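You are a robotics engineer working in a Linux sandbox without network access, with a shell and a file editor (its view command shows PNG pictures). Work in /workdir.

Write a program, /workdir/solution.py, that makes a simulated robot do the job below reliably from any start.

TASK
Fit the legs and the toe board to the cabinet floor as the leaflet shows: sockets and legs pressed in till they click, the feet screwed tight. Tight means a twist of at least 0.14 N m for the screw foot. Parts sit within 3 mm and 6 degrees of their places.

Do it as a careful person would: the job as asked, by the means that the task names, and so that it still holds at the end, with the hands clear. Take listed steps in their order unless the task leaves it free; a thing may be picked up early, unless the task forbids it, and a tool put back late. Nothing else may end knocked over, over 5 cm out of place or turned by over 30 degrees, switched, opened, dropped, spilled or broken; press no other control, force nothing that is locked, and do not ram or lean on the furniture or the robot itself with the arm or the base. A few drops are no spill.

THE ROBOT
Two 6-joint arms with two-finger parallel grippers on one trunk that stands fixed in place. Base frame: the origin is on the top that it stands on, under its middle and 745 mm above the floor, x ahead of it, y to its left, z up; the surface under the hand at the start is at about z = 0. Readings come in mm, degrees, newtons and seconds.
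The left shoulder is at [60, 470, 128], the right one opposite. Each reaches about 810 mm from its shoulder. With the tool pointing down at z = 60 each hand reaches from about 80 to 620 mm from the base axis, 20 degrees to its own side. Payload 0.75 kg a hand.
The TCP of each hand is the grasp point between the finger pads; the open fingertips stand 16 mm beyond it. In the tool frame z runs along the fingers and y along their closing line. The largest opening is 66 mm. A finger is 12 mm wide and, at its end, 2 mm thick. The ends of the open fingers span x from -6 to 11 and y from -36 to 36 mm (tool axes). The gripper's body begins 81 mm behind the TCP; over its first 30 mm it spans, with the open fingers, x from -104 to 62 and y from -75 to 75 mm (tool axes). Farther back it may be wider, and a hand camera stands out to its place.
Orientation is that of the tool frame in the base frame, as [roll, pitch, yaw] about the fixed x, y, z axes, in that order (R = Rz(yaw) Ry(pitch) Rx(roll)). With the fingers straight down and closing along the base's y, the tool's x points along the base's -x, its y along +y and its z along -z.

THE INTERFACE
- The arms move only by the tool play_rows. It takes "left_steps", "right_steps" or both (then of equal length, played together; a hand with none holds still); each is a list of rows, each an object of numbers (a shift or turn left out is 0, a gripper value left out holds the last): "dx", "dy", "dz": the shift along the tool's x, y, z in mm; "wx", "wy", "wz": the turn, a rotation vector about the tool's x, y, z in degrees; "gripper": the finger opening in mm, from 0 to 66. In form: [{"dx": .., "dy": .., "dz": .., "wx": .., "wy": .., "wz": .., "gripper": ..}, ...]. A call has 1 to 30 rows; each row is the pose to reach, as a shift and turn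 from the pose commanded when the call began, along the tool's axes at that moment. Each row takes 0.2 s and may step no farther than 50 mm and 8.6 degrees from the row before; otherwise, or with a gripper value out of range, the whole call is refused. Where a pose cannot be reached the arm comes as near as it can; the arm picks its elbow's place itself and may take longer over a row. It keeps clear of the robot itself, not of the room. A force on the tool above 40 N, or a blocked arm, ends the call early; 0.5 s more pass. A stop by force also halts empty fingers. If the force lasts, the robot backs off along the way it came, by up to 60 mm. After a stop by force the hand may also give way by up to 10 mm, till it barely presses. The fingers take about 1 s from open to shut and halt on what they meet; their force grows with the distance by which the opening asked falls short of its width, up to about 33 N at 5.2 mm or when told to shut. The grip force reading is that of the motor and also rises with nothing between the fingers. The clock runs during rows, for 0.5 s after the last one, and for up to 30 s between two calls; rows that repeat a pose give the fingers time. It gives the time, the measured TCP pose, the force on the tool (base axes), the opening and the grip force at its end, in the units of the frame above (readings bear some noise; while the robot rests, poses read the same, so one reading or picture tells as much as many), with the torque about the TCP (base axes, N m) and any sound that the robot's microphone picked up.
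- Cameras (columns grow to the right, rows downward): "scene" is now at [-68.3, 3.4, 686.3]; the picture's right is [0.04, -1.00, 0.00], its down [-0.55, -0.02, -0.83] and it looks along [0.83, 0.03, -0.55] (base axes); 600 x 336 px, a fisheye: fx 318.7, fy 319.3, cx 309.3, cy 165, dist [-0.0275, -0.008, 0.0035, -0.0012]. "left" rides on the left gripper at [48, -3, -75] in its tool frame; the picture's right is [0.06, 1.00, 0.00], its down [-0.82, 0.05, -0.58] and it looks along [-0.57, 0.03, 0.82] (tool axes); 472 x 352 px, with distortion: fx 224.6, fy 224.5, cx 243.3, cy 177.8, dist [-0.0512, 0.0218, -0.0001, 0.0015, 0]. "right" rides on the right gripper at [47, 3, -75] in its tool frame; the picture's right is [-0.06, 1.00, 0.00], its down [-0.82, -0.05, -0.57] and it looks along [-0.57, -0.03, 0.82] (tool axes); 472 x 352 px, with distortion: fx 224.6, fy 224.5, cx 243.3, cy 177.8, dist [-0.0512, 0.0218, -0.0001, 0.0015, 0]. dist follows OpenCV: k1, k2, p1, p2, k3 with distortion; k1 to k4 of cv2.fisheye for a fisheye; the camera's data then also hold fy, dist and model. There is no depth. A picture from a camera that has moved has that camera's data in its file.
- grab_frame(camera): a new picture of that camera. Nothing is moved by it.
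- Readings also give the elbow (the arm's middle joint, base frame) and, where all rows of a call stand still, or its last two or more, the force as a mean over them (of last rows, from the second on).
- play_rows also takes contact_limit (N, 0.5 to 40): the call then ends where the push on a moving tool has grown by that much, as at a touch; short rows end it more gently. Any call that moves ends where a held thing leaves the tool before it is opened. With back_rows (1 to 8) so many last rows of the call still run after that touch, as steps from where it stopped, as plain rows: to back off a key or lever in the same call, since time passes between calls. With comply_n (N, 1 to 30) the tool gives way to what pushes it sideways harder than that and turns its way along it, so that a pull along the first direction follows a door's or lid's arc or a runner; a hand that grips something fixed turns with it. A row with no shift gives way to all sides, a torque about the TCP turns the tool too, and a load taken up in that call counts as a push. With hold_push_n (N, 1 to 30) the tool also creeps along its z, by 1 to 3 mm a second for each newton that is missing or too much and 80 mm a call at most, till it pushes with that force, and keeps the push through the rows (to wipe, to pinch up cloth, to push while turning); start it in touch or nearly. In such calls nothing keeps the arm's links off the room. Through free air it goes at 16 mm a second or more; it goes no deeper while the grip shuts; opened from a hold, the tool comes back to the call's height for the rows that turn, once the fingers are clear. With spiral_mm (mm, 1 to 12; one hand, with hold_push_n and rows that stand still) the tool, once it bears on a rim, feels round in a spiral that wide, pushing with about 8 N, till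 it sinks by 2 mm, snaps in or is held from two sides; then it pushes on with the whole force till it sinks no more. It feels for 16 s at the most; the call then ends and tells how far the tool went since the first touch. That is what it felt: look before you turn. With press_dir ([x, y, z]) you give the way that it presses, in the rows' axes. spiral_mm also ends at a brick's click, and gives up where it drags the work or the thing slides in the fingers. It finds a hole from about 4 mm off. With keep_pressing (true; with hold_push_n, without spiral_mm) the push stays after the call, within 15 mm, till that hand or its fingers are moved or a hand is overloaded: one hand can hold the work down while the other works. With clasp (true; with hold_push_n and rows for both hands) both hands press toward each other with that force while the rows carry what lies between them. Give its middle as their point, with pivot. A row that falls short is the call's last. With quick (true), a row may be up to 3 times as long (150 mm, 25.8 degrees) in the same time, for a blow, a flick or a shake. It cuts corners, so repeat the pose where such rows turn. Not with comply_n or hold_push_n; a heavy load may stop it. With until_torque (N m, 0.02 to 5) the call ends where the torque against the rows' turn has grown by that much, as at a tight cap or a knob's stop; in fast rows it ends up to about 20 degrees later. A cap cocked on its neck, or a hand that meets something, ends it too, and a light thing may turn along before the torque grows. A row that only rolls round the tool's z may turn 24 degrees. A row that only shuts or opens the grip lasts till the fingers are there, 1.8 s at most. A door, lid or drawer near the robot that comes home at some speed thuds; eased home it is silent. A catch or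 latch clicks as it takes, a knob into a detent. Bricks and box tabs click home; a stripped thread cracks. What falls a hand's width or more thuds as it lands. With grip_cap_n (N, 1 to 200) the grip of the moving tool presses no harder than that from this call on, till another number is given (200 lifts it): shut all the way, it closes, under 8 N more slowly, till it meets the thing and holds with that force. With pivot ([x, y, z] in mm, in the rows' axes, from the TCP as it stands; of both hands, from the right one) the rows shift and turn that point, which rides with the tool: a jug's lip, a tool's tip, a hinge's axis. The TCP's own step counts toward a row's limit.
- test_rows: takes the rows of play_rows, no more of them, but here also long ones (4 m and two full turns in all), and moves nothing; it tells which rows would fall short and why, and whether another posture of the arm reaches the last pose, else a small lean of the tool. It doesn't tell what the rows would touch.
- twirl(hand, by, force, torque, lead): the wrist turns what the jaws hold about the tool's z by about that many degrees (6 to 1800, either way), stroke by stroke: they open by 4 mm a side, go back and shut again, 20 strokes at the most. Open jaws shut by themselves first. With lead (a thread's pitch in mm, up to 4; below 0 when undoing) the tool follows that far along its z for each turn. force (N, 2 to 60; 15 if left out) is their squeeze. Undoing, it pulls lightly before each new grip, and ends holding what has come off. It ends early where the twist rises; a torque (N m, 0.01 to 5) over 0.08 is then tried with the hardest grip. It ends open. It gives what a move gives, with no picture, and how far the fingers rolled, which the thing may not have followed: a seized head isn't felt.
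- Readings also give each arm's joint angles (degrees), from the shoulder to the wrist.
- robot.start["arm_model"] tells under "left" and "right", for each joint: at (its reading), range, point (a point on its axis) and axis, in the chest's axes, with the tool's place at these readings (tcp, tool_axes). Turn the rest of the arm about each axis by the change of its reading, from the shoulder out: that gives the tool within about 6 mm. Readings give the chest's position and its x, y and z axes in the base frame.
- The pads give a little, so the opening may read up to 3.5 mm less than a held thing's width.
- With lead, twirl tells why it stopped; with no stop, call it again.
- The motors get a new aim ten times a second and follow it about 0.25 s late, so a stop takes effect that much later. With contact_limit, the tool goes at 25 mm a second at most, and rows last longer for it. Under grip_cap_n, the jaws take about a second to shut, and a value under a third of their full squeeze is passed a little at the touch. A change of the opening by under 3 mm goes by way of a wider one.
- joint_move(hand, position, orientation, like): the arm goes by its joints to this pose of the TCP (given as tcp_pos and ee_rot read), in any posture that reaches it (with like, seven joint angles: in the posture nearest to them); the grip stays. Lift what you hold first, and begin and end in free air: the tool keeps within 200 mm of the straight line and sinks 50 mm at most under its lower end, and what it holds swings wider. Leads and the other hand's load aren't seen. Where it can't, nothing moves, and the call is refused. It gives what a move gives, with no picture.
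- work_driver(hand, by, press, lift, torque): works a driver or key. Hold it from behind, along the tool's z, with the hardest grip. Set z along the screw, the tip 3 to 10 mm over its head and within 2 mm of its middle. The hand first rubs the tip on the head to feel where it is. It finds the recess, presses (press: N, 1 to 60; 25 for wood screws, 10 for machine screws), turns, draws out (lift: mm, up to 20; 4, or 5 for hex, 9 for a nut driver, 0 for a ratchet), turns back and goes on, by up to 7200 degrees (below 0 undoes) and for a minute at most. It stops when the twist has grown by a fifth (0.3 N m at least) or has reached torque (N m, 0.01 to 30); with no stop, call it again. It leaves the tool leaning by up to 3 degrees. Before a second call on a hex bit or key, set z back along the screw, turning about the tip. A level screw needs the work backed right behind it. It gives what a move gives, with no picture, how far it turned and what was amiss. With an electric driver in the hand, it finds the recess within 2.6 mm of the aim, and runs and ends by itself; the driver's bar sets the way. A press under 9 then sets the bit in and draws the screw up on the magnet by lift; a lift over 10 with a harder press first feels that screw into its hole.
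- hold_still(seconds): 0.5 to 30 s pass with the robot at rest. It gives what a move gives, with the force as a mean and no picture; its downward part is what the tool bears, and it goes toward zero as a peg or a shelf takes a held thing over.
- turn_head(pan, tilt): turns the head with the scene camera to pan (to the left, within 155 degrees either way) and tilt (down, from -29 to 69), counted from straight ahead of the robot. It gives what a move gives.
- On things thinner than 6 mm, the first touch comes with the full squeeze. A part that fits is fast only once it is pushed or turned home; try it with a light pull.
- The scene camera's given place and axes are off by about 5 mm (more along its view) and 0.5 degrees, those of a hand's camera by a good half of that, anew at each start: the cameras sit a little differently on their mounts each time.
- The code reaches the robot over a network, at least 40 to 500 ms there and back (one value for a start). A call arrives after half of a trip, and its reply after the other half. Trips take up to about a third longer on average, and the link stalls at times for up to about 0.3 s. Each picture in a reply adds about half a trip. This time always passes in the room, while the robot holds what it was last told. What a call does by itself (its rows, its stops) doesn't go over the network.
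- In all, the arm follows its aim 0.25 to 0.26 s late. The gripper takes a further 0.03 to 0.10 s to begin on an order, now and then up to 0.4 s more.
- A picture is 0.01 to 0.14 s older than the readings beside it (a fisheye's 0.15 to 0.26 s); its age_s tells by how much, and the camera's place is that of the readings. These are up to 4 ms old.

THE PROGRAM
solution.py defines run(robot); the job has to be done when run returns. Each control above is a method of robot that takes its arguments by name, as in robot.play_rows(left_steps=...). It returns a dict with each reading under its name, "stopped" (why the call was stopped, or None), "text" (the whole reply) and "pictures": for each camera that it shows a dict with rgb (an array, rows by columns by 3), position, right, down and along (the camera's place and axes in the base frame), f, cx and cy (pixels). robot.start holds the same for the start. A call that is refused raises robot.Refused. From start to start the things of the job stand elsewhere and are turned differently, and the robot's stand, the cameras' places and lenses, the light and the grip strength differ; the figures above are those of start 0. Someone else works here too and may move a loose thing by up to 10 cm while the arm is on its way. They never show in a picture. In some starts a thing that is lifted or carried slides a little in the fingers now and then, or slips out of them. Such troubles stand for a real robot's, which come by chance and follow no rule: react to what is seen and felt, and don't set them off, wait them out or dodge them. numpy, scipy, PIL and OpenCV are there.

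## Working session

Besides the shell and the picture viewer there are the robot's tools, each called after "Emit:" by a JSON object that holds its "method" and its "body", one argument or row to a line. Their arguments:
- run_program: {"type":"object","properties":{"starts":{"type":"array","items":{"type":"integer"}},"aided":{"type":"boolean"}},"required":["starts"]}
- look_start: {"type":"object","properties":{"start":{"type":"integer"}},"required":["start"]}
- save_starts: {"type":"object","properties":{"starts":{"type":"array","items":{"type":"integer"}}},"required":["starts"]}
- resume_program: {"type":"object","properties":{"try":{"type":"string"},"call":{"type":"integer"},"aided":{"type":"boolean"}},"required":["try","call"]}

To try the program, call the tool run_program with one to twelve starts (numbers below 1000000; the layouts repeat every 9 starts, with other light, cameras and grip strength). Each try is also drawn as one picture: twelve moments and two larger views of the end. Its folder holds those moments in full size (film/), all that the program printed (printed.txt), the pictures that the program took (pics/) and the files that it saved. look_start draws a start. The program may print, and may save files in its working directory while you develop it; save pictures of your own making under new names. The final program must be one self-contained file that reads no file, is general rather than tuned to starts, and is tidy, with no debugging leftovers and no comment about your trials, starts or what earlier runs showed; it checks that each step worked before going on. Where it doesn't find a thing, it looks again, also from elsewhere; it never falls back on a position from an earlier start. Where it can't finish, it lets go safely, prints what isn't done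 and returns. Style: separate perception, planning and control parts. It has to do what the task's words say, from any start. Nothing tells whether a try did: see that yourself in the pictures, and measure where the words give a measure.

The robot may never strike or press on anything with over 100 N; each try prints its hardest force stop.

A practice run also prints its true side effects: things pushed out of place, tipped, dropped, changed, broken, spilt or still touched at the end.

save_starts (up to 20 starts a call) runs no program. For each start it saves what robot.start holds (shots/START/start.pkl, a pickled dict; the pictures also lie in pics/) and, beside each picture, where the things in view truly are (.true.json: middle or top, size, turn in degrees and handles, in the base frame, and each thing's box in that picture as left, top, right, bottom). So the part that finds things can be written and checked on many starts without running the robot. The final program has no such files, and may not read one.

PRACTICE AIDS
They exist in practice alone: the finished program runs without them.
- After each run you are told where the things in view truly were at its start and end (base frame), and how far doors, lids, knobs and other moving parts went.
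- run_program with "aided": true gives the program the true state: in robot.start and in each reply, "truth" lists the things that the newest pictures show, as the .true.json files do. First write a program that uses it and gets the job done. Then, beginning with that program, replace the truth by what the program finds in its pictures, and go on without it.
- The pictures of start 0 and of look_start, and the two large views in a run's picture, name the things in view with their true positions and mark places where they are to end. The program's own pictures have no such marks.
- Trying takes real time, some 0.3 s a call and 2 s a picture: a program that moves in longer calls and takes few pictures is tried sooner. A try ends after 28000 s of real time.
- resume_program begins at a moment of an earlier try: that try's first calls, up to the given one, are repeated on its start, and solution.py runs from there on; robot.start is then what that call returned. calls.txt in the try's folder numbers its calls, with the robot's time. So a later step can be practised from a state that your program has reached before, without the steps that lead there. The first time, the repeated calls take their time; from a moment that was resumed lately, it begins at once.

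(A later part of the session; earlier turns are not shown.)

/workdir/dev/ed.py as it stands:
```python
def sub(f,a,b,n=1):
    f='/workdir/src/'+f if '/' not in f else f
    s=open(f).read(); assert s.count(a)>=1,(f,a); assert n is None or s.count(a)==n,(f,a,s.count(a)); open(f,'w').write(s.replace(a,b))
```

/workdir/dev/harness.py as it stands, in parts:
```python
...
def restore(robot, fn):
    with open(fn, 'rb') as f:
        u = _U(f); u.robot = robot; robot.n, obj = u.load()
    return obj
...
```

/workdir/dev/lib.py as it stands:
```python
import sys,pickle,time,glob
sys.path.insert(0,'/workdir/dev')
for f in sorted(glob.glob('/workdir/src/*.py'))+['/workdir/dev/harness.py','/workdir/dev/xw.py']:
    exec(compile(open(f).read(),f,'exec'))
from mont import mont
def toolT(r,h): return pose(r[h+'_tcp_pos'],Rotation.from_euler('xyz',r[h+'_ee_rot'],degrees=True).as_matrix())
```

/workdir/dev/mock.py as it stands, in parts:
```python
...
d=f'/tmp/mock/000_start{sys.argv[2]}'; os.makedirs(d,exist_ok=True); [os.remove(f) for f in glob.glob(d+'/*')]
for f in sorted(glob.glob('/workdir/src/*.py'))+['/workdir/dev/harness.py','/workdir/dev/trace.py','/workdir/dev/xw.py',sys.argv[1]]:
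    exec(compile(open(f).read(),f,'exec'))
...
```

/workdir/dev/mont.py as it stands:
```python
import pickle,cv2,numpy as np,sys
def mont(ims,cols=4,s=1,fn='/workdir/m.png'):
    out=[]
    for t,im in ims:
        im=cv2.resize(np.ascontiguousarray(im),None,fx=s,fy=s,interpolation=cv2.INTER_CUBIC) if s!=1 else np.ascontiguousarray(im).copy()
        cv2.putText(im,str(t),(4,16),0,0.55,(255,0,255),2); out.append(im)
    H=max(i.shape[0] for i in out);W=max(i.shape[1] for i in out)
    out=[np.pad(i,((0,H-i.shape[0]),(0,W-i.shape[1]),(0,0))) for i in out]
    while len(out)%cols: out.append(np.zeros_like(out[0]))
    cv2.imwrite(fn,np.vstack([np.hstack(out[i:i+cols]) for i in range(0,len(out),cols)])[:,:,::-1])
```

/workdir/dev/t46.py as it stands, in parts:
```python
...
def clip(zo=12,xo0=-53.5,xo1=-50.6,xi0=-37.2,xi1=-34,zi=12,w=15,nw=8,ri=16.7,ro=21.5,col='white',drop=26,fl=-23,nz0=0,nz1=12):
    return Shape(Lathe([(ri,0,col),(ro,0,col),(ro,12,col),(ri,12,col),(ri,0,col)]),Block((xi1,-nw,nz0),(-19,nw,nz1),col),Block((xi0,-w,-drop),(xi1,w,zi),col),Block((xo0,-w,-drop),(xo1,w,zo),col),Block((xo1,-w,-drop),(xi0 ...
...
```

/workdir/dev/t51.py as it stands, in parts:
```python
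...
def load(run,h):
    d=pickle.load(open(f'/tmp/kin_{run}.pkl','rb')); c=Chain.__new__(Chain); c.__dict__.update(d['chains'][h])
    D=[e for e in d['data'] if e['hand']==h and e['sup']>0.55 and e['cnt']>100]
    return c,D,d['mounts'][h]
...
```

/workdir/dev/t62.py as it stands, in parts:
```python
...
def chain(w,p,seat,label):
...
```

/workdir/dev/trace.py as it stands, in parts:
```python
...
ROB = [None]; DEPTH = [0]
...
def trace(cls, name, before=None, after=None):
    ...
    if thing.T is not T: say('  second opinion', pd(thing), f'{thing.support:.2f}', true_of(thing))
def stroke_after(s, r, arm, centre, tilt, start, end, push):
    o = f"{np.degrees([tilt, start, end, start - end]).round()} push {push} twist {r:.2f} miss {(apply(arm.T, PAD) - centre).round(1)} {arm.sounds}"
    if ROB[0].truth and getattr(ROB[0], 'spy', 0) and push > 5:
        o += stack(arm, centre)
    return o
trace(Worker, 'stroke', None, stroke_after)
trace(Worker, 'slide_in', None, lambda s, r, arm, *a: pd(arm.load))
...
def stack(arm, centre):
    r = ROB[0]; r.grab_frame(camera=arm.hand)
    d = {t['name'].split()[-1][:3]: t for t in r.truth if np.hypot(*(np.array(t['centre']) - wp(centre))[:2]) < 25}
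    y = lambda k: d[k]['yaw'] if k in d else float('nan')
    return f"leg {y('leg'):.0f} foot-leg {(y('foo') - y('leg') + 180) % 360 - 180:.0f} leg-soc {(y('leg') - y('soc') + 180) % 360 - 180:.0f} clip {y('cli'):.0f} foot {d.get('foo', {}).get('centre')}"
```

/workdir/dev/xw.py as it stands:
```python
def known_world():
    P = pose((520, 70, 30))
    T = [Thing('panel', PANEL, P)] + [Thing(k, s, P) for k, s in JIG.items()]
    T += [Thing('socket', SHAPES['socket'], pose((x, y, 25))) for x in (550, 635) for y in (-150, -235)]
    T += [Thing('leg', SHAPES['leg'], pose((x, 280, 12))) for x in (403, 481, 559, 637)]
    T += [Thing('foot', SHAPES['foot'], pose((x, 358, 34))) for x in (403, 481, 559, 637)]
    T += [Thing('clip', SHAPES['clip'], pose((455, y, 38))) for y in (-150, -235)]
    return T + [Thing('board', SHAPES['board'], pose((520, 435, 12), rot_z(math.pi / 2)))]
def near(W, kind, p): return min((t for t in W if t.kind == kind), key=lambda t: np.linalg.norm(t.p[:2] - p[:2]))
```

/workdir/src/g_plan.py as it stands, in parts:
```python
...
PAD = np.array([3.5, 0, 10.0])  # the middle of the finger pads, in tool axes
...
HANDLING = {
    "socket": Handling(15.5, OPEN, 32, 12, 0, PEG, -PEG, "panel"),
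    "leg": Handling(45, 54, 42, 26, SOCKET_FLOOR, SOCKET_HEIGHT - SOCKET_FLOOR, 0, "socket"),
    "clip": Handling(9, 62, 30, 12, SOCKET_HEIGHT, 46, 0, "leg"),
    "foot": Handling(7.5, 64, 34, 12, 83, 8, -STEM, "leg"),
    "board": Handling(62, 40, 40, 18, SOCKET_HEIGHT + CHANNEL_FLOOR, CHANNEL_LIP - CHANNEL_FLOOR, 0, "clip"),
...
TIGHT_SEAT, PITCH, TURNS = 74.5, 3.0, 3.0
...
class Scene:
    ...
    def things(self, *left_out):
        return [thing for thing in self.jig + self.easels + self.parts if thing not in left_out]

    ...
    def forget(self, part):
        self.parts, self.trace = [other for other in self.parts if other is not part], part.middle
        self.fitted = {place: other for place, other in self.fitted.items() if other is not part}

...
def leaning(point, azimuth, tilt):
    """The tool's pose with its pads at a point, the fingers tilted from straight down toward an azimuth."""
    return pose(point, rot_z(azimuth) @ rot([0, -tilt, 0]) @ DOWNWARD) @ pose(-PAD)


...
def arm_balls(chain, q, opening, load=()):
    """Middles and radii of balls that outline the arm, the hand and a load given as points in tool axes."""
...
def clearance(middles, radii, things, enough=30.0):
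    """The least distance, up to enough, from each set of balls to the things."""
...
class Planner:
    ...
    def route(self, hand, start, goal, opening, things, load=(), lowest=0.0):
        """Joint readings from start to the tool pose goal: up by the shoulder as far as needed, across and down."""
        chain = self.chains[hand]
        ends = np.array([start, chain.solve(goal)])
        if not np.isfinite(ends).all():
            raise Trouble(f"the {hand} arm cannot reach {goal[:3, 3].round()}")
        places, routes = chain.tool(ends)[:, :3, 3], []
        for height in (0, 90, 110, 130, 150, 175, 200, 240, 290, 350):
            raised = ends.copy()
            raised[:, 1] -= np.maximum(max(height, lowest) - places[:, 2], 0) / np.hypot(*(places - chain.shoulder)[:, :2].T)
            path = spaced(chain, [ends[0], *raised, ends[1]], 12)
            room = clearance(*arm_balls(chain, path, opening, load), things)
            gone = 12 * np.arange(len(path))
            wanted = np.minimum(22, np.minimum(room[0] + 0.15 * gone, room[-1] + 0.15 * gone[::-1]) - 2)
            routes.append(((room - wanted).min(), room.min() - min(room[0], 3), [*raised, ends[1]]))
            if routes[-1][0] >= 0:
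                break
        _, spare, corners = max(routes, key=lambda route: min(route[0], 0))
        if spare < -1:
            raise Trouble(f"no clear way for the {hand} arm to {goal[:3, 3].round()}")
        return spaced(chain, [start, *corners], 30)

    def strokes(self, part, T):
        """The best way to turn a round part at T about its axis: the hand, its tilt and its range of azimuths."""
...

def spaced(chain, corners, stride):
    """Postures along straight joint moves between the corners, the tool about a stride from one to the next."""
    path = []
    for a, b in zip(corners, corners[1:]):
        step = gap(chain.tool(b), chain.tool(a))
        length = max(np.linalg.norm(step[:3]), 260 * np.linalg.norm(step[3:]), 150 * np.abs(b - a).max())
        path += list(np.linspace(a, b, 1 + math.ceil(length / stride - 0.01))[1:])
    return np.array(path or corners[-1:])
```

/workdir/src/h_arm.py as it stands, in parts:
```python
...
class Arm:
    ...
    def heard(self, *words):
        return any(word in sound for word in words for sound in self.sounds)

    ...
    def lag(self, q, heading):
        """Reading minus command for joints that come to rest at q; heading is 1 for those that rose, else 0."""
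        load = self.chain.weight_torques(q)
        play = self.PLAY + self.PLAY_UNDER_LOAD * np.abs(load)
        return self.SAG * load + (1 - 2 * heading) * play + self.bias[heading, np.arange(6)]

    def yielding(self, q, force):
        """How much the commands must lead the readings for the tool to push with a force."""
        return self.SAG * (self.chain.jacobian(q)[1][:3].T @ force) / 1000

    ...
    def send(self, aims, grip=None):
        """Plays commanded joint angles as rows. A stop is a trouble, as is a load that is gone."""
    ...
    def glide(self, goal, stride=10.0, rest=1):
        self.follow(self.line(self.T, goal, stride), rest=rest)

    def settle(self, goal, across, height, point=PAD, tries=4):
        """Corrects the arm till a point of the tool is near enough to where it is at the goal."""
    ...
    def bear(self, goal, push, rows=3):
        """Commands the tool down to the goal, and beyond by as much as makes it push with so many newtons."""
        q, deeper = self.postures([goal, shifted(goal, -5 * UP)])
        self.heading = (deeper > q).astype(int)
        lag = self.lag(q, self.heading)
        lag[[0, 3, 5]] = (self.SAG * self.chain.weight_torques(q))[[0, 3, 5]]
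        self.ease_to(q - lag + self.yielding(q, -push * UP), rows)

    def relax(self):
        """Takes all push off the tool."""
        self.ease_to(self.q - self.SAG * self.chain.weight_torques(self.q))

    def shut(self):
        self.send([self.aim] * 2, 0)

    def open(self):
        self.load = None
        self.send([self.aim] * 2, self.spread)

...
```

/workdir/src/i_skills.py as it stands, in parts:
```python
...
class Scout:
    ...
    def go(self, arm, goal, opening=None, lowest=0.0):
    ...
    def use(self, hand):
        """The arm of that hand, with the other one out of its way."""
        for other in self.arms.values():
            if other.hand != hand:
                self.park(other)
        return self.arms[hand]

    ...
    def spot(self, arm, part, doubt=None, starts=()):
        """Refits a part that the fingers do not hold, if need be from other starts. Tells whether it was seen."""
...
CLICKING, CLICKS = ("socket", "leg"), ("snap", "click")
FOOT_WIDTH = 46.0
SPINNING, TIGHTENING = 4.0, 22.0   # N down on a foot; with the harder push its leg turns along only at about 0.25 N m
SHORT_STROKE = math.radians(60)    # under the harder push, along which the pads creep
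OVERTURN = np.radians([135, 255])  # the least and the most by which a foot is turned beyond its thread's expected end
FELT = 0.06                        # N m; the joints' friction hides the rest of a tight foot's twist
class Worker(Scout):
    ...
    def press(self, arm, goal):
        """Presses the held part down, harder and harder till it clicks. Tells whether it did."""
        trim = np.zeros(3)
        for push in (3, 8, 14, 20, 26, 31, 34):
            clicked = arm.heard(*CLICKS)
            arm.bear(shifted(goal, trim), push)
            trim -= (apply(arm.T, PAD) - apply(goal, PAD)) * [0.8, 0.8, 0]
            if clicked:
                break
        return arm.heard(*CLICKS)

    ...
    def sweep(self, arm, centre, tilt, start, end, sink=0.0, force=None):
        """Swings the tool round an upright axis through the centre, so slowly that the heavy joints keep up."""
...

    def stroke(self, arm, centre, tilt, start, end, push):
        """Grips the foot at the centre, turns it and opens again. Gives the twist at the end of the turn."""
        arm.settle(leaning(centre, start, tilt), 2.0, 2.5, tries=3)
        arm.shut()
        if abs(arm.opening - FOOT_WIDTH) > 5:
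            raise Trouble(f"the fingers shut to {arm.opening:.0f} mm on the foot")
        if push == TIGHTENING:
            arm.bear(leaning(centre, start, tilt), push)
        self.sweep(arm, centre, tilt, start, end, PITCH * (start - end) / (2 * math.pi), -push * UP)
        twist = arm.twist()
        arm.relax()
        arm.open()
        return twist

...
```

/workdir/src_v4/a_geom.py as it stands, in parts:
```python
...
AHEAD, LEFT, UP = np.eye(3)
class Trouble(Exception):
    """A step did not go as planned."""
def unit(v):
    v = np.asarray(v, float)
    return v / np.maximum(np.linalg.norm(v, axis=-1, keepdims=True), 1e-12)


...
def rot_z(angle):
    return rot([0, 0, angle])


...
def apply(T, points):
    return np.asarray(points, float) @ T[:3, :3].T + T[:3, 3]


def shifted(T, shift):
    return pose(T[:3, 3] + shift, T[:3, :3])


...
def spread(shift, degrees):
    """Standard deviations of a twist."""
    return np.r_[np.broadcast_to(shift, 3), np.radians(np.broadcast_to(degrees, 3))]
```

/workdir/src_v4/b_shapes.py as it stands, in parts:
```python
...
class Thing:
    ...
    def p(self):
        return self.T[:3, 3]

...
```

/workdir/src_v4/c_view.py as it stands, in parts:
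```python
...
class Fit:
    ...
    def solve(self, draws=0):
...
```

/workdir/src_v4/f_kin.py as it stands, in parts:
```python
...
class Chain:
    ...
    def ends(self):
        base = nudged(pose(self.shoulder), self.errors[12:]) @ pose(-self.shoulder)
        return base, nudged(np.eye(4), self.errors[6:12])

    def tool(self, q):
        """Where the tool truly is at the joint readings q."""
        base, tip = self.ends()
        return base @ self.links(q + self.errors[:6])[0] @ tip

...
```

```bash
cd /workdir/dev; export OMP_NUM_THREADS=1 OPENBLAS_NUM_THREADS=1; cat > t71.py <<'EOF'
exec(open('lib.py').read())
for run,n in (('021_start735',306),('021_start744',289)):
    log=pickle.load(open(f'../runs/{run}/log.pkl','rb'))
    class R: start=None
    job=restore(R, f'../runs/{run}/state_{n}.pkl'); w=job.worker; arm=w.arms['left']
    azimuth = math.radians(15) * np.sign(arm.chain.shoulder[1])
    point = arm.chain.shoulder * [1, 1, 0] + rot_z(azimuth) @ [340, 0, 240]
    goal=leaning(point, azimuth, math.radians(15))
    path=w.planner.route('left',arm.q,goal,arm.opening,w.scene.things())
    fine=spaced(arm.chain,[arm.q,*path],6)
    leg=w.scene.fitted['leg',0]
    print(run,'start',apply(arm.T,PAD).round(),np.degrees(arm.q).round(), 'easel',w.scene.easels[0].p.round())
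    for q in path[:6]: print('   corner',apply(arm.chain.tool(q),PAD).round(),np.degrees(q).round())
    for q in fine[:22]:
        b=arm_balls(arm.chain,q,arm.opening)
        print(apply(arm.chain.tool(q),PAD).round(), [f'{t.kind} {clearance(*b,[t]):.1f}' for t in w.scene.things() if clearance(*b,[t])<25])
    for m,name,k,r in log:
        if m==n+1 and name!='state': print(len(k['left_steps']), [ {a:round(b,1) for a,b in s.items()} for s in k['left_steps'][:5]], r['text'][:300])
EOF
python3 t71.py
```

```text
021_start735 start [481. 183.  93.] [  48.   15.  119. -104.   34.  127.] easel [187. 190.   0.]
   corner [505. 229. 112.] [ 44.  13. 117. -97.  37. 118.]
   corner [521. 277. 129.] [ 39.  11. 116. -89.  40. 109.]
   corner [529. 325. 143.] [ 35.   8. 115. -82.  43. 101.]
   corner [530. 371. 154.] [ 31.   6. 114. -75.  46.  92.]
   corner [525. 414. 164.] [ 26.   4. 113. -67.  49.  83.]
   corner [514. 451. 171.] [ 22.   2. 112. -60.  52.  74.]
[484. 187.  95.] ['clip 23.3', 'leg 11.2']
[486. 192.  97.] ['clip 24.5', 'leg 5.9']
[489. 196.  99.] ['leg 0.7']
[492. 201. 101.] ['leg -3.0']
[494. 206. 103.] ['leg -2.7']
[496. 210. 105.] ['leg -1.0']
[499. 215. 107.] ['leg 0.6']
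[501. 220. 109.] ['leg 2.3']
[503. 224. 110.] ['leg 3.9']
[505. 229. 112.] ['leg 5.4']
[507. 234. 114.] ['leg 9.1']
[509. 240. 116.] ['leg 12.6']
[511. 245. 118.] ['leg 15.8']
[513. 250. 120.] ['leg 19.5']
[515. 256. 122.] ['leg 21.9']
[517. 261. 124.] ['leg 23.6']
[518. 266. 125.] []
[520. 272. 127.] []
[521. 277. 129.] []
[523. 283. 131.] []
[524. 288. 132.] []
[525. 293. 134.] []
21 [{'dx': -12.8, 'dy': 25.2, 'dz': 2.9, 'wx': -4.1, 'wy': -0.4, 'wz': -0.4}, {'dx': -24.0, 'dy': 50.6, 'dz': 4.3, 'wx': -8.1, 'wy': -0.4, 'wz': -0.7}, {'dx': -34.5, 'dy': 75.3, 'dz': 4.4, 'wx': -12.0, 'wy': -0.2, 'wz': -1.1}, {'dx': -43.6, 'dy': 99.8, 'dz': 3.0, 'wx': -15.9, 'wy': 0.3, 'wz': -1.6}, {'dx': -51.1, 'dy': 123.9, 'dz': 0.2, 'wx': -19.6, 'wy': 1.2, 'wz': -2.0}] time_s: 551.7
left_tcp_pos: [383.8, 551.2, 249.9]
left_ee_rot: [179.1, 14.7, -163.9]
left_wrist_force: [3.4, -0.4, -3.7]
left_mean force: [1.6, 0.17, -4.24]
left_moment: [0.16, -0.2, -0.02]
left_grip_width: 61.9
left_gripper_force: 0.0
left_joint angles: [-13.1, -14.3, 0.0, 102.4, -1.7, 77.3, 3.2]
l
021_start744 start [474. 175.  96.] [  48.   15.  118. -101.   34.  124.] easel [179. 185.  -0.]
   corner [499. 221. 114.] [ 44.  13. 116. -94.  37. 116.]
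   corner [515. 269. 130.] [ 39.  11. 115. -87.  40. 107.]
   corner [524. 317. 143.] [ 35.   9. 114. -80.  43.  98.]
   corner [525. 363. 154.] [ 30.   7. 113. -73.  46.  89.]
   corner [520. 406. 163.] [ 26.   5. 112. -65.  50.  81.]
   corner [510. 444. 170.] [ 21.   3. 111. -58.  53.  72.]
[477. 179.  97.] ['clip 24.5', 'leg 10.9']
[480. 184.  99.] ['leg 5.6']
[482. 188. 101.] ['leg 0.4']
[485. 193. 103.] ['leg -3.0']
[487. 198. 105.] ['leg -1.5']
[490. 202. 107.] ['leg 0.1']
[492. 207. 109.] ['leg 1.7']
[494. 212. 110.] ['leg 3.3']
[496. 216. 112.] ['leg 4.9']
[499. 221. 114.] ['leg 6.5']
[501. 226. 116.] ['leg 10.3']
[503. 232. 118.] ['leg 13.5']
[505. 237. 119.] ['leg 16.6']
[507. 242. 121.] ['leg 20.2']
[509. 248. 123.] ['leg 22.1']
[510. 253. 125.] ['leg 23.8']
[512. 259. 126.] []
[514. 264. 128.] []
[515. 269. 130.] []
[516. 275. 131.] []
[518. 280. 133.] []
[519. 285. 134.] []
21 [{'dx': -13.0, 'dy': 25.9, 'dz': 3.3, 'wx': -4.3, 'wy': -0.4, 'wz': -0.4}, {'dx': -24.3, 'dy': 52.1, 'dz': 4.9, 'wx': -8.6, 'wy': -0.5, 'wz': -0.8}, {'dx': -34.3, 'dy': 76.9, 'dz': 5.2, 'wx': -12.5, 'wy': -0.2, 'wz': -1.2}, {'dx': -42.8, 'dy': 101.5, 'dz': 3.9, 'wx': -16.3, 'wy': 0.5, 'wz': -1.7}, {'dx': -49.9, 'dy': 125.8, 'dz': 1.4, 'wx': -19.9, 'wy': 1.5, 'wz': -2.2}] time_s: 524.4
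left_tcp_pos: [386.5, 559.1, 251.0]
left_ee_rot: [179.2, 14.3, -163.2]
left_wrist_force: [0.8, 0.0, -5.5]
left_mean force: [1.16, -0.05, -4.93]
left_moment: [0.11, -0.19, 0.02]
left_grip_width: 62.3
left_gripper_force: 0.2
left_joint angles: [-14.4, -13.2, 0.0, 101.2, -1.4, 77.8, 2.5]
```

View /workdir/runs/021_start744/fit_0289.jpg

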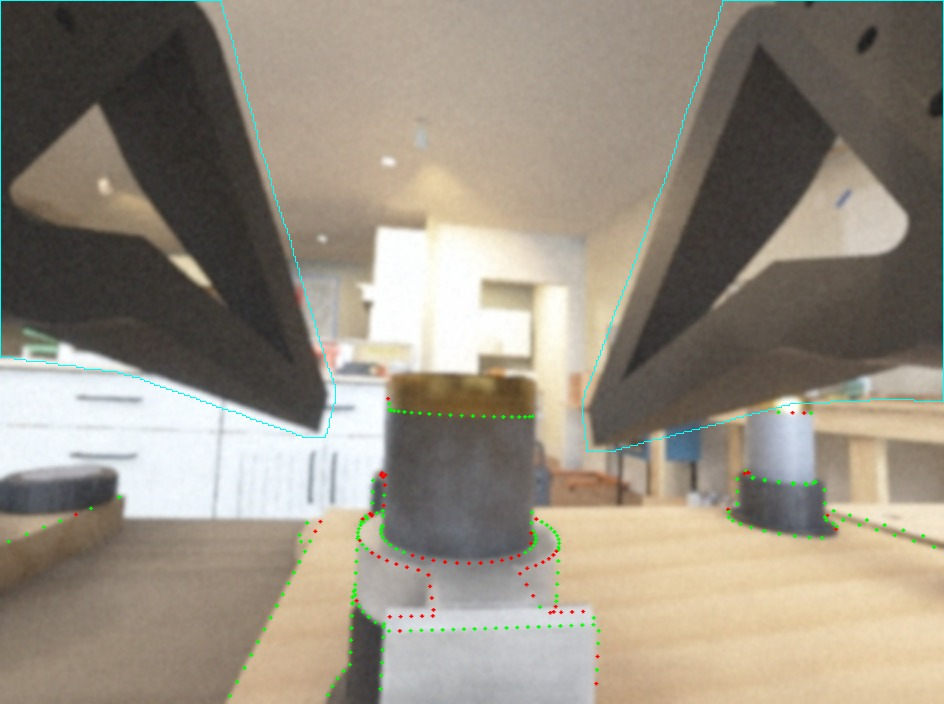

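```bash
cd /workdir/dev; export OMP_NUM_THREADS=1 OPENBLAS_NUM_THREADS=1; cat > t72.py <<'EOF'
exec(open('lib.py').read())
import re, collections
SH={'left':np.array([60,470.]),'right':np.array([60,-470.])}
D=collections.defaultdict(list)
for run in sorted(glob.glob('../runs/021_*')):
    log={n:(name,k,r) for n,name,k,r in pickle.load(open(run+'/log.pkl','rb')) if name!='state'}
    lines=open(run+'/trace.txt').read().split('\n')
    for l in lines:
        if 'bear> 22.0' in l:
            n=int(l.split()[0]); name,k,r=log[n]; h=list(k)[0].split('_')[0]
            P=lambda m: apply(toolT(log[m][2],h),PAD)
            u=np.r_[unit(P(n)[:2]-SH[h]),0]; t=np.cross(UP,u)
            F=lambda m: np.array(log[m][2][h+'_wrist_force'])
            m=n+1
            while 'gripper' not in log[m+1][1][h+'_steps'][0]: m+=1
            # n-1 shut, n bear, m-1 sweep end, m relax, m+1 open
            tilt=round(math.degrees(math.acos(-toolT(r,h)[2,2]))/6)*6
            key=(h,int(round(P(n)[0],-2)),int(round(P(n)[1]/200)))
            D[key].append([tilt,(P(n-1)-P(n-2))@u,(P(n)-P(n-1))@u,(P(n)-P(n-1))@t,(P(n)-P(n-1))[2],F(n-1)@u,F(n)@u,F(n)[2],(P(m-1)-P(n))@u,(P(m-1)-P(n))[2],F(m-1)@u,F(m-1)[2],(P(m)-P(m-1))@u,(P(m)-P(m-1))[2],F(m)@u,(P(m+1)-P(m))@u])
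print('tilt | shut dr | bear dr dt dz | Fr shut, Fr bear, Fz | sweep dr dz Fr Fz | relax dr dz Fr | open dr')
for k,v in D.items():
    v=np.array(v); print(k,len(v)); print('  mean',v.mean(0).round(1)); print('  sd  ',v.std(0).round(1))
EOF
python3 t72.py; cd ..; grep -h -A8 "put_in" runs/021_start73[0-4]/trace.txt | grep -E "put_in|bear" | cut -c12-120 | head -70
```

```text
tilt | shut dr | bear dr dt dz | Fr shut, Fr bear, Fz | sweep dr dz Fr Fz | relax dr dz Fr | open dr
('right', 600, 0) 38
  mean [ 53.2   0.4   0.2  -0.   -1.   -9.5   6.9  26.3  -1.   -2.  -12.1  20.6   0.1   0.6   0.8   0.4]
  sd   [3.1 0.3 0.5 0.4 0.7 5.5 6.3 1.5 2.3 7.1 2.3 0.8 0.4 0.6 8.2 0.4]
('right', 500, 0) 36
  mean [ 43.   -0.3  -0.1   0.1  -0.6   9.8   0.6  25.3   0.7  -2.8 -11.9  20.1   0.    0.4   1.9   0.2]
  sd   [2.2 0.3 0.2 0.3 0.4 2.4 3.9 1.8 1.7 5.9 1.4 1.  0.2 0.4 8.5 0.5]
('left', 600, 1) 43
  mean [ 44.9  -0.2  -0.1   0.   -0.8   5.1   3.2  25.1  -0.1  -1.9 -11.9  20.1   0.2   0.5  -2.2   0.4]
  sd   [ 3.   0.3  0.2  0.3  0.6  8.1  3.7  1.6  2.7  6.8  1.7  1.   0.3  0.5 10.1  0.5]
('left', 500, 1) 33
  mean [ 3.1  0.3 -0.2  0.1 -0.7 -3.4  5.  27.2 -0.5 -0.1  9.1 15.2  0.   0.3 -2.6  0.4]
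  sd   [3.  0.3 0.5 0.2 0.4 6.6 5.6 2.8 0.7 0.4 3.6 2.  0.2 0.2 4.3 0.4]
 put_in [605. 175.  30.] tilt 18 daz -1
  bear> 2 miss [ 0.  -0.3  0.7] z 35.7 F [ 8.  -4.9 12.5] w 40.0 []
  bear> 3 miss [ 0.5 -0.6  5.4] z 35.4 F [ 2.4 -2.1 13.7] w 40.0 []
  bear> 8 miss [ 0.9 -1.4  4.6] z 34.6 F [-6.3  4.4 11.5] w 40.0 []
  bear> 14 miss [ 1.2 -1.8  3.6] z 33.6 F [ 9.4 -5.1 21. ] w 40.0 []
  bear> 20 miss [ 0.7 -1.5 -0.4] z 29.6 F [ 2.6 -1.  21.2] w 40.0 ['snap']
 put_in [475. 175.  30.] tilt 12 daz 15
  bear> 2 miss [-0.9  0.   1.4] z 36.4 F [-3.6  2.1  7.4] w 40.3 []
  bear> 3 miss [ 0.5 -0.3  5.2] z 35.2 F [-1.2  0.6 13.3] w 40.0 []
  bear> 8 miss [ 1.1 -0.5  4.1] z 34.1 F [-3.2  3.6 14.2] w 40.0 []
  bear> 14 miss [ 1.4 -0.7  0.2] z 30.2 F [ 2.1 -1.4 18.5] w 40.0 ['snap']
  bear> 20 miss [ 1.1 -0.9 -0.6] z 29.4 F [ 4.1 -2.1 20.4] w 40.0 ['snap']
 put_in [605. -35.  30.] tilt 42 daz -8
  bear> 2 miss [1.4 0.1 3.2] z 38.2 F [1.3 1.  7.1] w 40.3 []
  bear> 3 miss [1.5 0.2 4.4] z 34.4 F [-6.6 -5.9  9. ] w 40.3 []
  bear> 8 miss [2.3 0.3 4.1] z 34.1 F [-3.3 -2.7  9.1] w 40.3 []
  bear> 14 miss [3.1 0.  3.4] z 33.4 F [-1.4 -1.2 15.2] w 40.3 []
  bear> 20 miss [ 3.2 -0.3 -0.6] z 29.4 F [11.6  9.6 22.7] w 40.3 ['snap']
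  bear> 26 miss [ 3.5 -0.7 -1.1] z 28.9 F [ 5.2  4.7 24.4] w 40.3 ['snap']
 put_in [475. -35.  30.] tilt 18 daz 4
  bear> 2 miss [ 1.2 -0.3  2.1] z 37.1 F [-0.6 -0.9  6. ] w 40.3 []
  bear> 3 miss [1.2 0.4 4.4] z 34.4 F [ 3.3  2.2 12.7] w 40.3 []
  bear> 8 miss [2.6 0.9 3.4] z 33.4 F [-5.  -5.6 12.5] w 40.3 []
  bear> 14 miss [3.4 1.1 2.9] z 32.9 F [ 1.6  1.3 17.4] w 40.3 []
  bear> 20 miss [ 3.4 -0.3 -2.2] z 27.8 F [ 9.1  8.8 22.9] w 40.0 ['snap']
  bear> 26 miss [ 3.4 -1.2 -2.5] z 27.5 F [-2.6 -4.3 23. ] w 40.0 ['snap']
 put_in [605. -35.  34.] tilt 54 daz -7
  bear> 2 miss [-0.9 -0.7 -1.7] z 48.3 F [ 3.5 -3.   3.9] w 31.4 []
  bear> 3 miss [-1.3 -1.7  0.9] z 34.9 F [ 5.5 -5.1  6.3] w 31.4 ['snap']
  bear> 8 miss [-2.  -2.9  0.7] z 34.7 F [ 3.1 -3.6 11.2] w 31.4 ['snap']
 put_in [475. -35.  34.] tilt 30 daz 0
  bear> 2 miss [-0.3  0.3 -1.1] z 48.9 F [-3.3  3.6  1. ] w 31.1 []
  bear> 3 miss [ 0.3 -0.5  0.2] z 34.2 F [ 1.6 -3.6  8.4] w 31.1 ['snap']
  bear> 8 miss [ 0.6 -0.9  0. ] z 34.1 F [ 7.2 -8.7 14.5] w 31.1 ['snap']
 put_in [605. 175.  34.] tilt 24 daz -1
  bear> 2 miss [ 0.2 -0.5 -0.7] z 49.3 F [ 2.8 -0.3  4. ] w 31.4 []
  bear> 3 miss [ 1.  -0.9 -0.4] z 33.6 F [ 2.  -0.8 10.2] w 31.4 ['snap']
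  bear> 8 miss [ 1.8 -1.6 -0.6] z 33.4 F [11.4 -6.8 13.3] w 31.4 ['snap']
 put_in [475. 175.  34.] tilt 6 daz -5
  bear> 2 miss [-0.3 -0.  -2.9] z 47.1 F [ 1.8 -2.2  2.9] w 31.1 []
  bear> 3 miss [ 0.1 -0.4 -0.7] z 33.3 F [ 4.  -2.6 11. ] w 31.1 ['snap']
  bear> 8 miss [ 0.1 -0.8 -0.7] z 33.2 F [ 1.2 -0.2 12.4] w 31.1 ['snap']
 put_in [475. 175.  56.] tilt 24 daz 26
  bear> 2 miss [-0.2 -0.4 -3.4] z 92.6 F [ 2.3 -1.   3.5] w 41.1 []
  bear> 1.0 miss [-0.3 -0.6 -2.4] z 78.0 F [ 0.7 -0.1  3.5] w 41.1 []
  bear> 1.0 miss [-0.8 -0.5 -3.1] z 65.1 F [-0.5 -0.8  3.8] w 41.1 []
  bear> 1.0 miss [-0.4 -0.7  2.3] z 58.3 F [-2.7  1.6 13.8] w 41.1 []
 put_in [475. -35.  56.] tilt 18 daz -16
  bear> 2 miss [-0.4 -0.5 -2.4] z 93.6 F [1.9 2.2 4.9] w 42.2 []
  bear> 1.0 miss [-1.2  0.4 -1.1] z 80.0 F [2.1 1.5 3.5] w 42.2 []
  bear> 1.0 miss [-1.5  0.3 -1.7] z 66.8 F [1.  1.7 4. ] w 42.2 []
  bear> 1.0 miss [ 0.1 -0.3 -0.3] z 55.7 F [-0.1  1.   5.8] w 42.2 []
  put_in [605. -35. 113.] tilt 54 daz 3
   bear> 2 miss [ 0.9 -0.  -1.6] z 113.4 F [ 9.4 -8.5  8.3] w 45.1 []
   bear> 1.0 miss [0.4 0.7 0.4] z 113.4 F [-9.2  9.6  2.4] w 45.1 []
  put_in [475. -35. 113.] tilt 30 daz 1
   bear> 2 miss [ 0.8 -1.  -0.9] z 114.1 F [ 7.  -8.6  9.6] w 45.1 []
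   bear> 1.0 miss [ 0.6 -0.7  1.1] z 114.1 F [-2.2  3.5  4.3] w 45.1 []
  put_in [605. 175. 113.] tilt 24 daz -1
   bear> 2 miss [ 0.9  0.6 -1.5] z 113.5 F [ 5.1 -2.4  9.2] w 45.5 []
   bear> 1.0 miss [0.6 0.7 0.4] z 113.4 F [ 2.6 -0.6  8.8] w 45.5 []
  put_in [475. 175. 113.] tilt 18 daz -14
   bear> 2 miss [ 0.3 -0.2 -1.3] z 113.7 F [0.  0.2 6.4] w 45.5 []
   bear> 1.0 miss [-0.   0.4  0.7] z 113.7 F [-6.8  5.7  3.6] w 45.5 []
 put_in [431.  70.  33.] tilt 6 daz -43
   bear> 1 miss [ 0.7 -0.  -0.7] z 60.3 F [ 5.8 -7.4  9.1] w 11.5 []
  bear> 1.0 miss [-0.1  0.5 -1. ] z 32.0 F [ 3.  -2.   2.1] w 11.5 []
 put_in [605. 175.  30.] tilt 18 daz -2
  bear> 2 miss [0.6 0.1 1.3] z 36.3 F [ 1.5 -0.7  6.9] w 40.2 []
  bear> 3 miss [ 0.6 -0.1  4.4] z 34.4 F [ 0.6 -0.6  8.2] w 40.2 []
```

```bash
cd /workdir; for s in 729 730 731 732 733 734 735 736 737 744; do echo -n "$s: "; grep -A6 " screw foot" runs/021_start$s/trace.txt | grep "stroke>" | awk '!seen[$0]++' | sed 's/.*stroke> //; s/ push.*//' | uniq | tr '\n' ' '; echo; done; echo; grep -h "bear>" runs/021_start*/trace.txt | grep snap | awk '{print $4, $(NF-1)}' | sort | uniq -c | awk '{k=$2" "($3>35?"soc":"leg"); c[k]+=$1} END{for(k in c) print k,c[k]}' | sort; for s in 729 732 736; do grep "stroke>" runs/021_start$s/trace.txt | sed 's/.*push //; s/ miss.*//; s/twist //; s/4.0 //; s/22.0 /T/' | tr '\n' ' '; echo; done
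```

```text
729: [54. 69.  9. 60.] [ 42. 112. -18. 130.] [ 48.  31. -89. 120.] [   0.  129. -196.  325.] 
730: [54. 73.  8. 65.] [ 42. 111. -19. 130.] [ 42.  27. -83. 110.] [   0.  125. -200.  325.] 
731: [54. 64.  9. 55.] [ 42. 107. -13. 120.] [ 42.  27. -83. 110.] [ 42. -23. -83.  60.] [   0.  125. -200.  325.] 
732: [54. 74.  9. 65.] [ 42. 112. -18. 130.] [ 48.  32. -88. 120.] [   0.  130. -195.  325.] 
733: [54. 69.  9. 60.] [ 42. 112. -13. 125.] [ 48.  27. -83. 110.] [   0.  130. -195.  325.] 
734: [54. 69.  9. 60.] [ 42. 107. -18. 125.] [ 42.  30. -90. 120.] [   0.  128. -197.  325.] 
735: [48. 69. 14. 55.] [ 42. 116. -19. 135.] [ 48.   3. -87.  90.] 
736: [54. 69.  4. 65.] [ 42. 112. -18. 130.] [ 48.  31. -89. 120.] [   0.  128. -197.  325.] 
737: [54. 69.  9. 60.] [ 42. 111. -19. 130.] [ 42.  27. -88. 115.] [   0.  126. -199.  325.] 
744: [48. 69.  9. 60.] [ 42. 116. -19. 135.] [ 48.   1. -89.  90.] [   0.  124. -201.  325.] 

1.0 soc 3
12 soc 1
14 leg 3
14 soc 14
2 soc 2
20 soc 44
22.0 soc 3
26 soc 30
3 leg 45
3 soc 1
31 soc 2
34 soc 2
6 soc 1
8 leg 48
0.26 0.25 0.26 0.26 0.28 0.20 0.26 0.27 0.28 0.24 0.27 0.26 0.29 0.22 0.25 0.26 0.24 0.28 T0.42 T0.38 T0.40 0.29 0.29 0.23 0.27 0.26 0.27 0.26 0.24 T0.41 T0.41 T0.43 0.26 0.28 0.28 0.28 0.24 0.29 0.24 0.25 0.31 T0.37 T0.40 T0.38 0.09 0.06 0.07 -0.01 T0.22 T0.26 T0.26 
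0.28 0.27 0.25 0.20 0.24 0.21 0.22 0.26 0.25 0.23 0.24 0.21 0.26 0.23 0.27 0.26 T0.46 T0.39 T0.48 0.25 0.25 0.25 0.24 0.26 0.26 0.23 0.24 T0.38 T0.42 T0.46 0.30 0.29 0.28 0.31 0.31 0.29 0.32 0.32 0.29 T0.37 T0.44 T0.41 0.03 0.04 0.08 0.07 T0.29 T0.25 T0.26 
0.22 0.26 0.21 0.24 0.23 0.23 0.26 0.22 0.26 0.20 0.27 0.24 0.25 0.27 0.23 0.23 T0.27 T0.32 T0.31 0.27 0.23 0.23 0.24 0.14 0.26 0.24 0.28 T0.34 T0.36 T0.40 0.25 0.25 0.22 0.23 0.28 0.23 0.25 0.26 0.27 T0.36 T0.40 T0.37 0.04 0.05 0.08 0.05 T0.23 T0.33 T0.27 
```

```bash
cd /workdir; cat > /tmp/e2.py <<'EOF'
import sys; sys.path.insert(0,'/workdir/dev')
from ed import sub
# route
sub('g_plan.py','''            path = spaced(chain, [ends[0], *raised, ends[1]], 12)
            room = clearance(*arm_balls(chain, path, opening, load), things)
            gone = 12 * np.arange(len(path))
''','''            path = np.vstack([start, spaced(chain, [start, *raised, ends[1]], 7)])
            room = clearance(*arm_balls(chain, path, opening, load), things)
            gone = 7 * np.arange(len(path))
''')
sub('g_plan.py','''def spaced(chain, corners, stride):''','''def stiff_swing(chain, centre, tilt, start, end):
    """Postures that swing the tool round an upright axis through the centre, tilting it so that the elbow keeps still."""
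    fold, tilts = chain.solve(leaning(centre, start, tilt))[2], tilt + np.radians(np.linspace(-8, 8, 17))
    path = []
    for azimuth in np.linspace(start, end, 10):
        q = chain.solve(np.array([leaning(centre, azimuth, other) for other in tilts]))
        q = q[np.isfinite(q).all(1)]
        path.append([np.interp(fold, q[:, 2], angles) for angles in q.T])
    return np.array(path)


def spaced(chain, corners, stride):''')
# arm
sub('h_arm.py','''        """Reading minus command for joints that come to rest at q; heading is 1 for those that rose, else 0."""''','''        """Reading minus command for joints that come to rest at q; heading is 1 for those that rose and 0 for those that fell."""''')
sub('h_arm.py','''(1 - 2 * heading) * play + self.bias[heading, np.arange(6)]''','''(1 - 2 * heading) * play + (1 - heading) * self.bias[0] + heading * self.bias[1]''')
sub('h_arm.py','''    def relax(self):''','''    def wrench(self, path, push):
        """Moves the joints as in path from where they are, pushing down. One that keeps still is left to its friction."""
        headings = (1 + np.sign(np.gradient(path, axis=0).round(4))) / 2
        aims = [q - self.lag(q, heading) + self.yielding(q, -push * UP) for q, heading in zip(path - path[0] + self.q, headings)]
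        self.send([*np.linspace(self.aim, aims[0], 4)[1:], *aims, aims[-1]])

    def relax(self):''')
# press
sub('i_skills.py','''            clicked = arm.heard(*CLICKS)
            arm.bear(shifted(goal, trim), push)
            trim -= (apply(arm.T, PAD) - apply(goal, PAD)) * [0.8, 0.8, 0]
            if clicked:
                break
''','''            if arm.heard(*CLICKS):
                break
            arm.bear(shifted(goal, trim), push)
            trim -= (apply(arm.T, PAD) - apply(goal, PAD)) * [0.8, 0.8, 0]
            trim *= MOST_TRIM / max(np.linalg.norm(trim), MOST_TRIM)
''')
s=open('/workdir/src/i_skills.py').read()
a=s.index('    def stroke(self, arm, centre'); 
s=s[:a]+'''    def grip_foot(self, arm, T):
        arm.settle(T, 2.0, 2.5, tries=3)
        arm.shut()
        if abs(arm.opening - FOOT_WIDTH) > 5:
            raise Trouble(f"the fingers shut to {arm.opening:.0f} mm on the foot")

    def spin(self, arm, centre, tilt, start, end, angle):
        """Turns the foot by an angle in long strokes under a light push, down to the centre. The tool begins and ends at end."""
        while angle > 0.2:
            span, here = min(start - end, angle), centre + PITCH * angle / (2 * math.pi) * UP
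            self.sweep(arm, here, tilt, end, end + span)
            self.grip_foot(arm, leaning(here, end + span, tilt))
            self.sweep(arm, here, tilt, end + span, end, PITCH * span / (2 * math.pi), -SPINNING * UP)
            arm.relax()
            arm.open()
            angle -= span

    def wrench(self, arm, centre, tilt, end, gripping=True):
        """One short stroke under a hard push, or the same motion with open fingers. Gives the twist at its end."""
        start = end + SHORT_STROKE
        self.sweep(arm, centre, tilt, end, start)
        if gripping:
            self.grip_foot(arm, leaning(centre, start, tilt))
        arm.wrench(stiff_swing(arm.chain, centre, tilt, start, end), TIGHTENING * gripping)
        twist = arm.twist()
        if gripping:
            arm.relax()
            arm.open()
        return twist

    def screw(self, foot, seat):
        """Spins a foot down in long strokes, then tightens it in short ones till its twist is felt twice running."""
        hand, tilt, start, end = self.planner.strokes(foot, seat)
        arm, handling = self.use(hand), HANDLING["foot"]
        down = shifted(seat, (TIGHT_SEAT - handling.seat) * UP)
        heights = [shifted(down, turns * PITCH * UP) for turns in range(4)]
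        self.go(arm, leaning(apply(seat, (handling.pinch + 22) * UP), end + 0.35, tilt), handling.opening)
        if not self.spot(arm, foot, spread(2, (1.5, 1.5, 0)), heights):
            self.scene.forget(foot)
            raise Trouble("the foot is not to be seen on its leg")
        turns, centre = max(foot.p[2] - down[2, 3], 0) / PITCH, apply(down, handling.pinch * UP)
        left, last_bit = (2 * math.pi * TURNS, 0.7) if turns > TURNS - 0.5 else (2 * math.pi * turns, 2.0)
        arm.glide(leaning(centre + PITCH * turns * UP, end + 0.35, tilt), 6)
        self.sweep(arm, centre + PITCH * turns * UP, tilt, end + 0.35, end)
        self.spin(arm, centre, tilt, start, end, left - last_bit)
        toward = math.atan2(*(centre - arm.chain.shoulder)[1::-1])
        short_end = np.clip(toward - SHORT_STROKE / 2, end, max(start - SHORT_STROKE, end))
        self.sweep(arm, centre, tilt, end, short_end)
        slack, left, felt = np.mean([self.wrench(arm, centre, tilt, short_end, False) for _ in range(2)]), min(left, last_bit), []
        while left > -OVERTURN[int(felt[-2:] != [True, True])]:
            felt.append(bool(self.wrench(arm, centre, tilt, short_end) > slack + FELT))
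            left -= SHORT_STROKE
        arm.glide(shifted(arm.T, 25 * UP), rest=2)
        foot.T = down
        if not self.spot(arm, foot, spread(2, (1.5, 1.5, 0)), heights) or foot.p[2] > down[2, 3] + 1.8:
            raise Trouble("the foot is not seen to be down on its leg")
        if not any(felt[-3:]):
            raise Trouble("the foot is not felt to be tight")
'''
open('/workdir/src/i_skills.py','w').write(s)
sub('i_skills.py','''SHORT_STROKE = math.radians(60)    # under the harder push, along which the pads creep''','''SHORT_STROKE = math.radians(40)    # under the harder push, with which a sideways pull would pop the leg out of its catch''')
sub('i_skills.py','''FOOT_WIDTH = 46.0
''','''MOST_TRIM = 4.0                    # mm by which a pressing hand is steered sideways
FOOT_WIDTH = 46.0
''')
sub('/workdir/dev/trace.py','''def stroke_after(s, r, arm, centre, tilt, start, end, push):
    o = f"{np.degrees([tilt, start, end, start - end]).round()} push {push} twist {r:.2f} miss {(apply(arm.T, PAD) - centre).round(1)} {arm.sounds}"
    if ROB[0].truth and getattr(ROB[0], 'spy', 0) and push > 5:
        o += stack(arm, centre)
    return o
trace(Worker, 'stroke', None, stroke_after)''','''def stroke_after(s, r, arm, centre, tilt, end, gripping=True):
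    o = f"{np.degrees([tilt, end]).round()} grip {int(gripping)} twist {r:.2f} miss {(apply(arm.T, PAD) - centre).round(1)} {arm.sounds}"
    if ROB[0].truth and getattr(ROB[0], 'spy', 0):
        o += stack(arm, centre)
    return o
trace(Worker, 'wrench', None, stroke_after)
trace(Arm, 'wrench', None, lambda s, r, path, push: f"miss {(apply(s.T, PAD) - apply(s.chain.tool(path[-1]), PAD)).round(1)} F {s.force} M {s.moment} tw {s.twist():.2f}")
trace(Worker, 'spin', lambda s, arm, c, *a: np.degrees(a).round(), lambda s, r, arm, c, *a: f"miss {(apply(arm.T, PAD) - c).round(1)} {arm.sounds}")''')
EOF
python3 /tmp/e2.py; cat dev/x13.py | sed -n 1,8p; grep -n "stroke\|twist\|screw" dev/mock.py | head -20
```

```text
def probe(arm, label):
    r = ROB[0]; r.grab_frame(camera='scene')
    c = wp(apply(arm.T, PAD))
    d = [(t['name'].split()[-1][:3], t['centre'], t['yaw'], t['tilt']) for t in r.truth if np.hypot(*(np.array(t['centre']) - c)[:2]) < 25 or 'floor' in t['name'] or 'panel' in t['name']]
    say(label, 'pad', c, 'F', arm.force, 'M', arm.moment, arm.sounds, d)
def force_at(arm, G, force):
    q = arm.postures([G])[0]
7:NAMES={'socket':'leg socket','leg':'cabinet leg','foot':'screw foot','clip':'toe clip','board':'short toe board'}
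```

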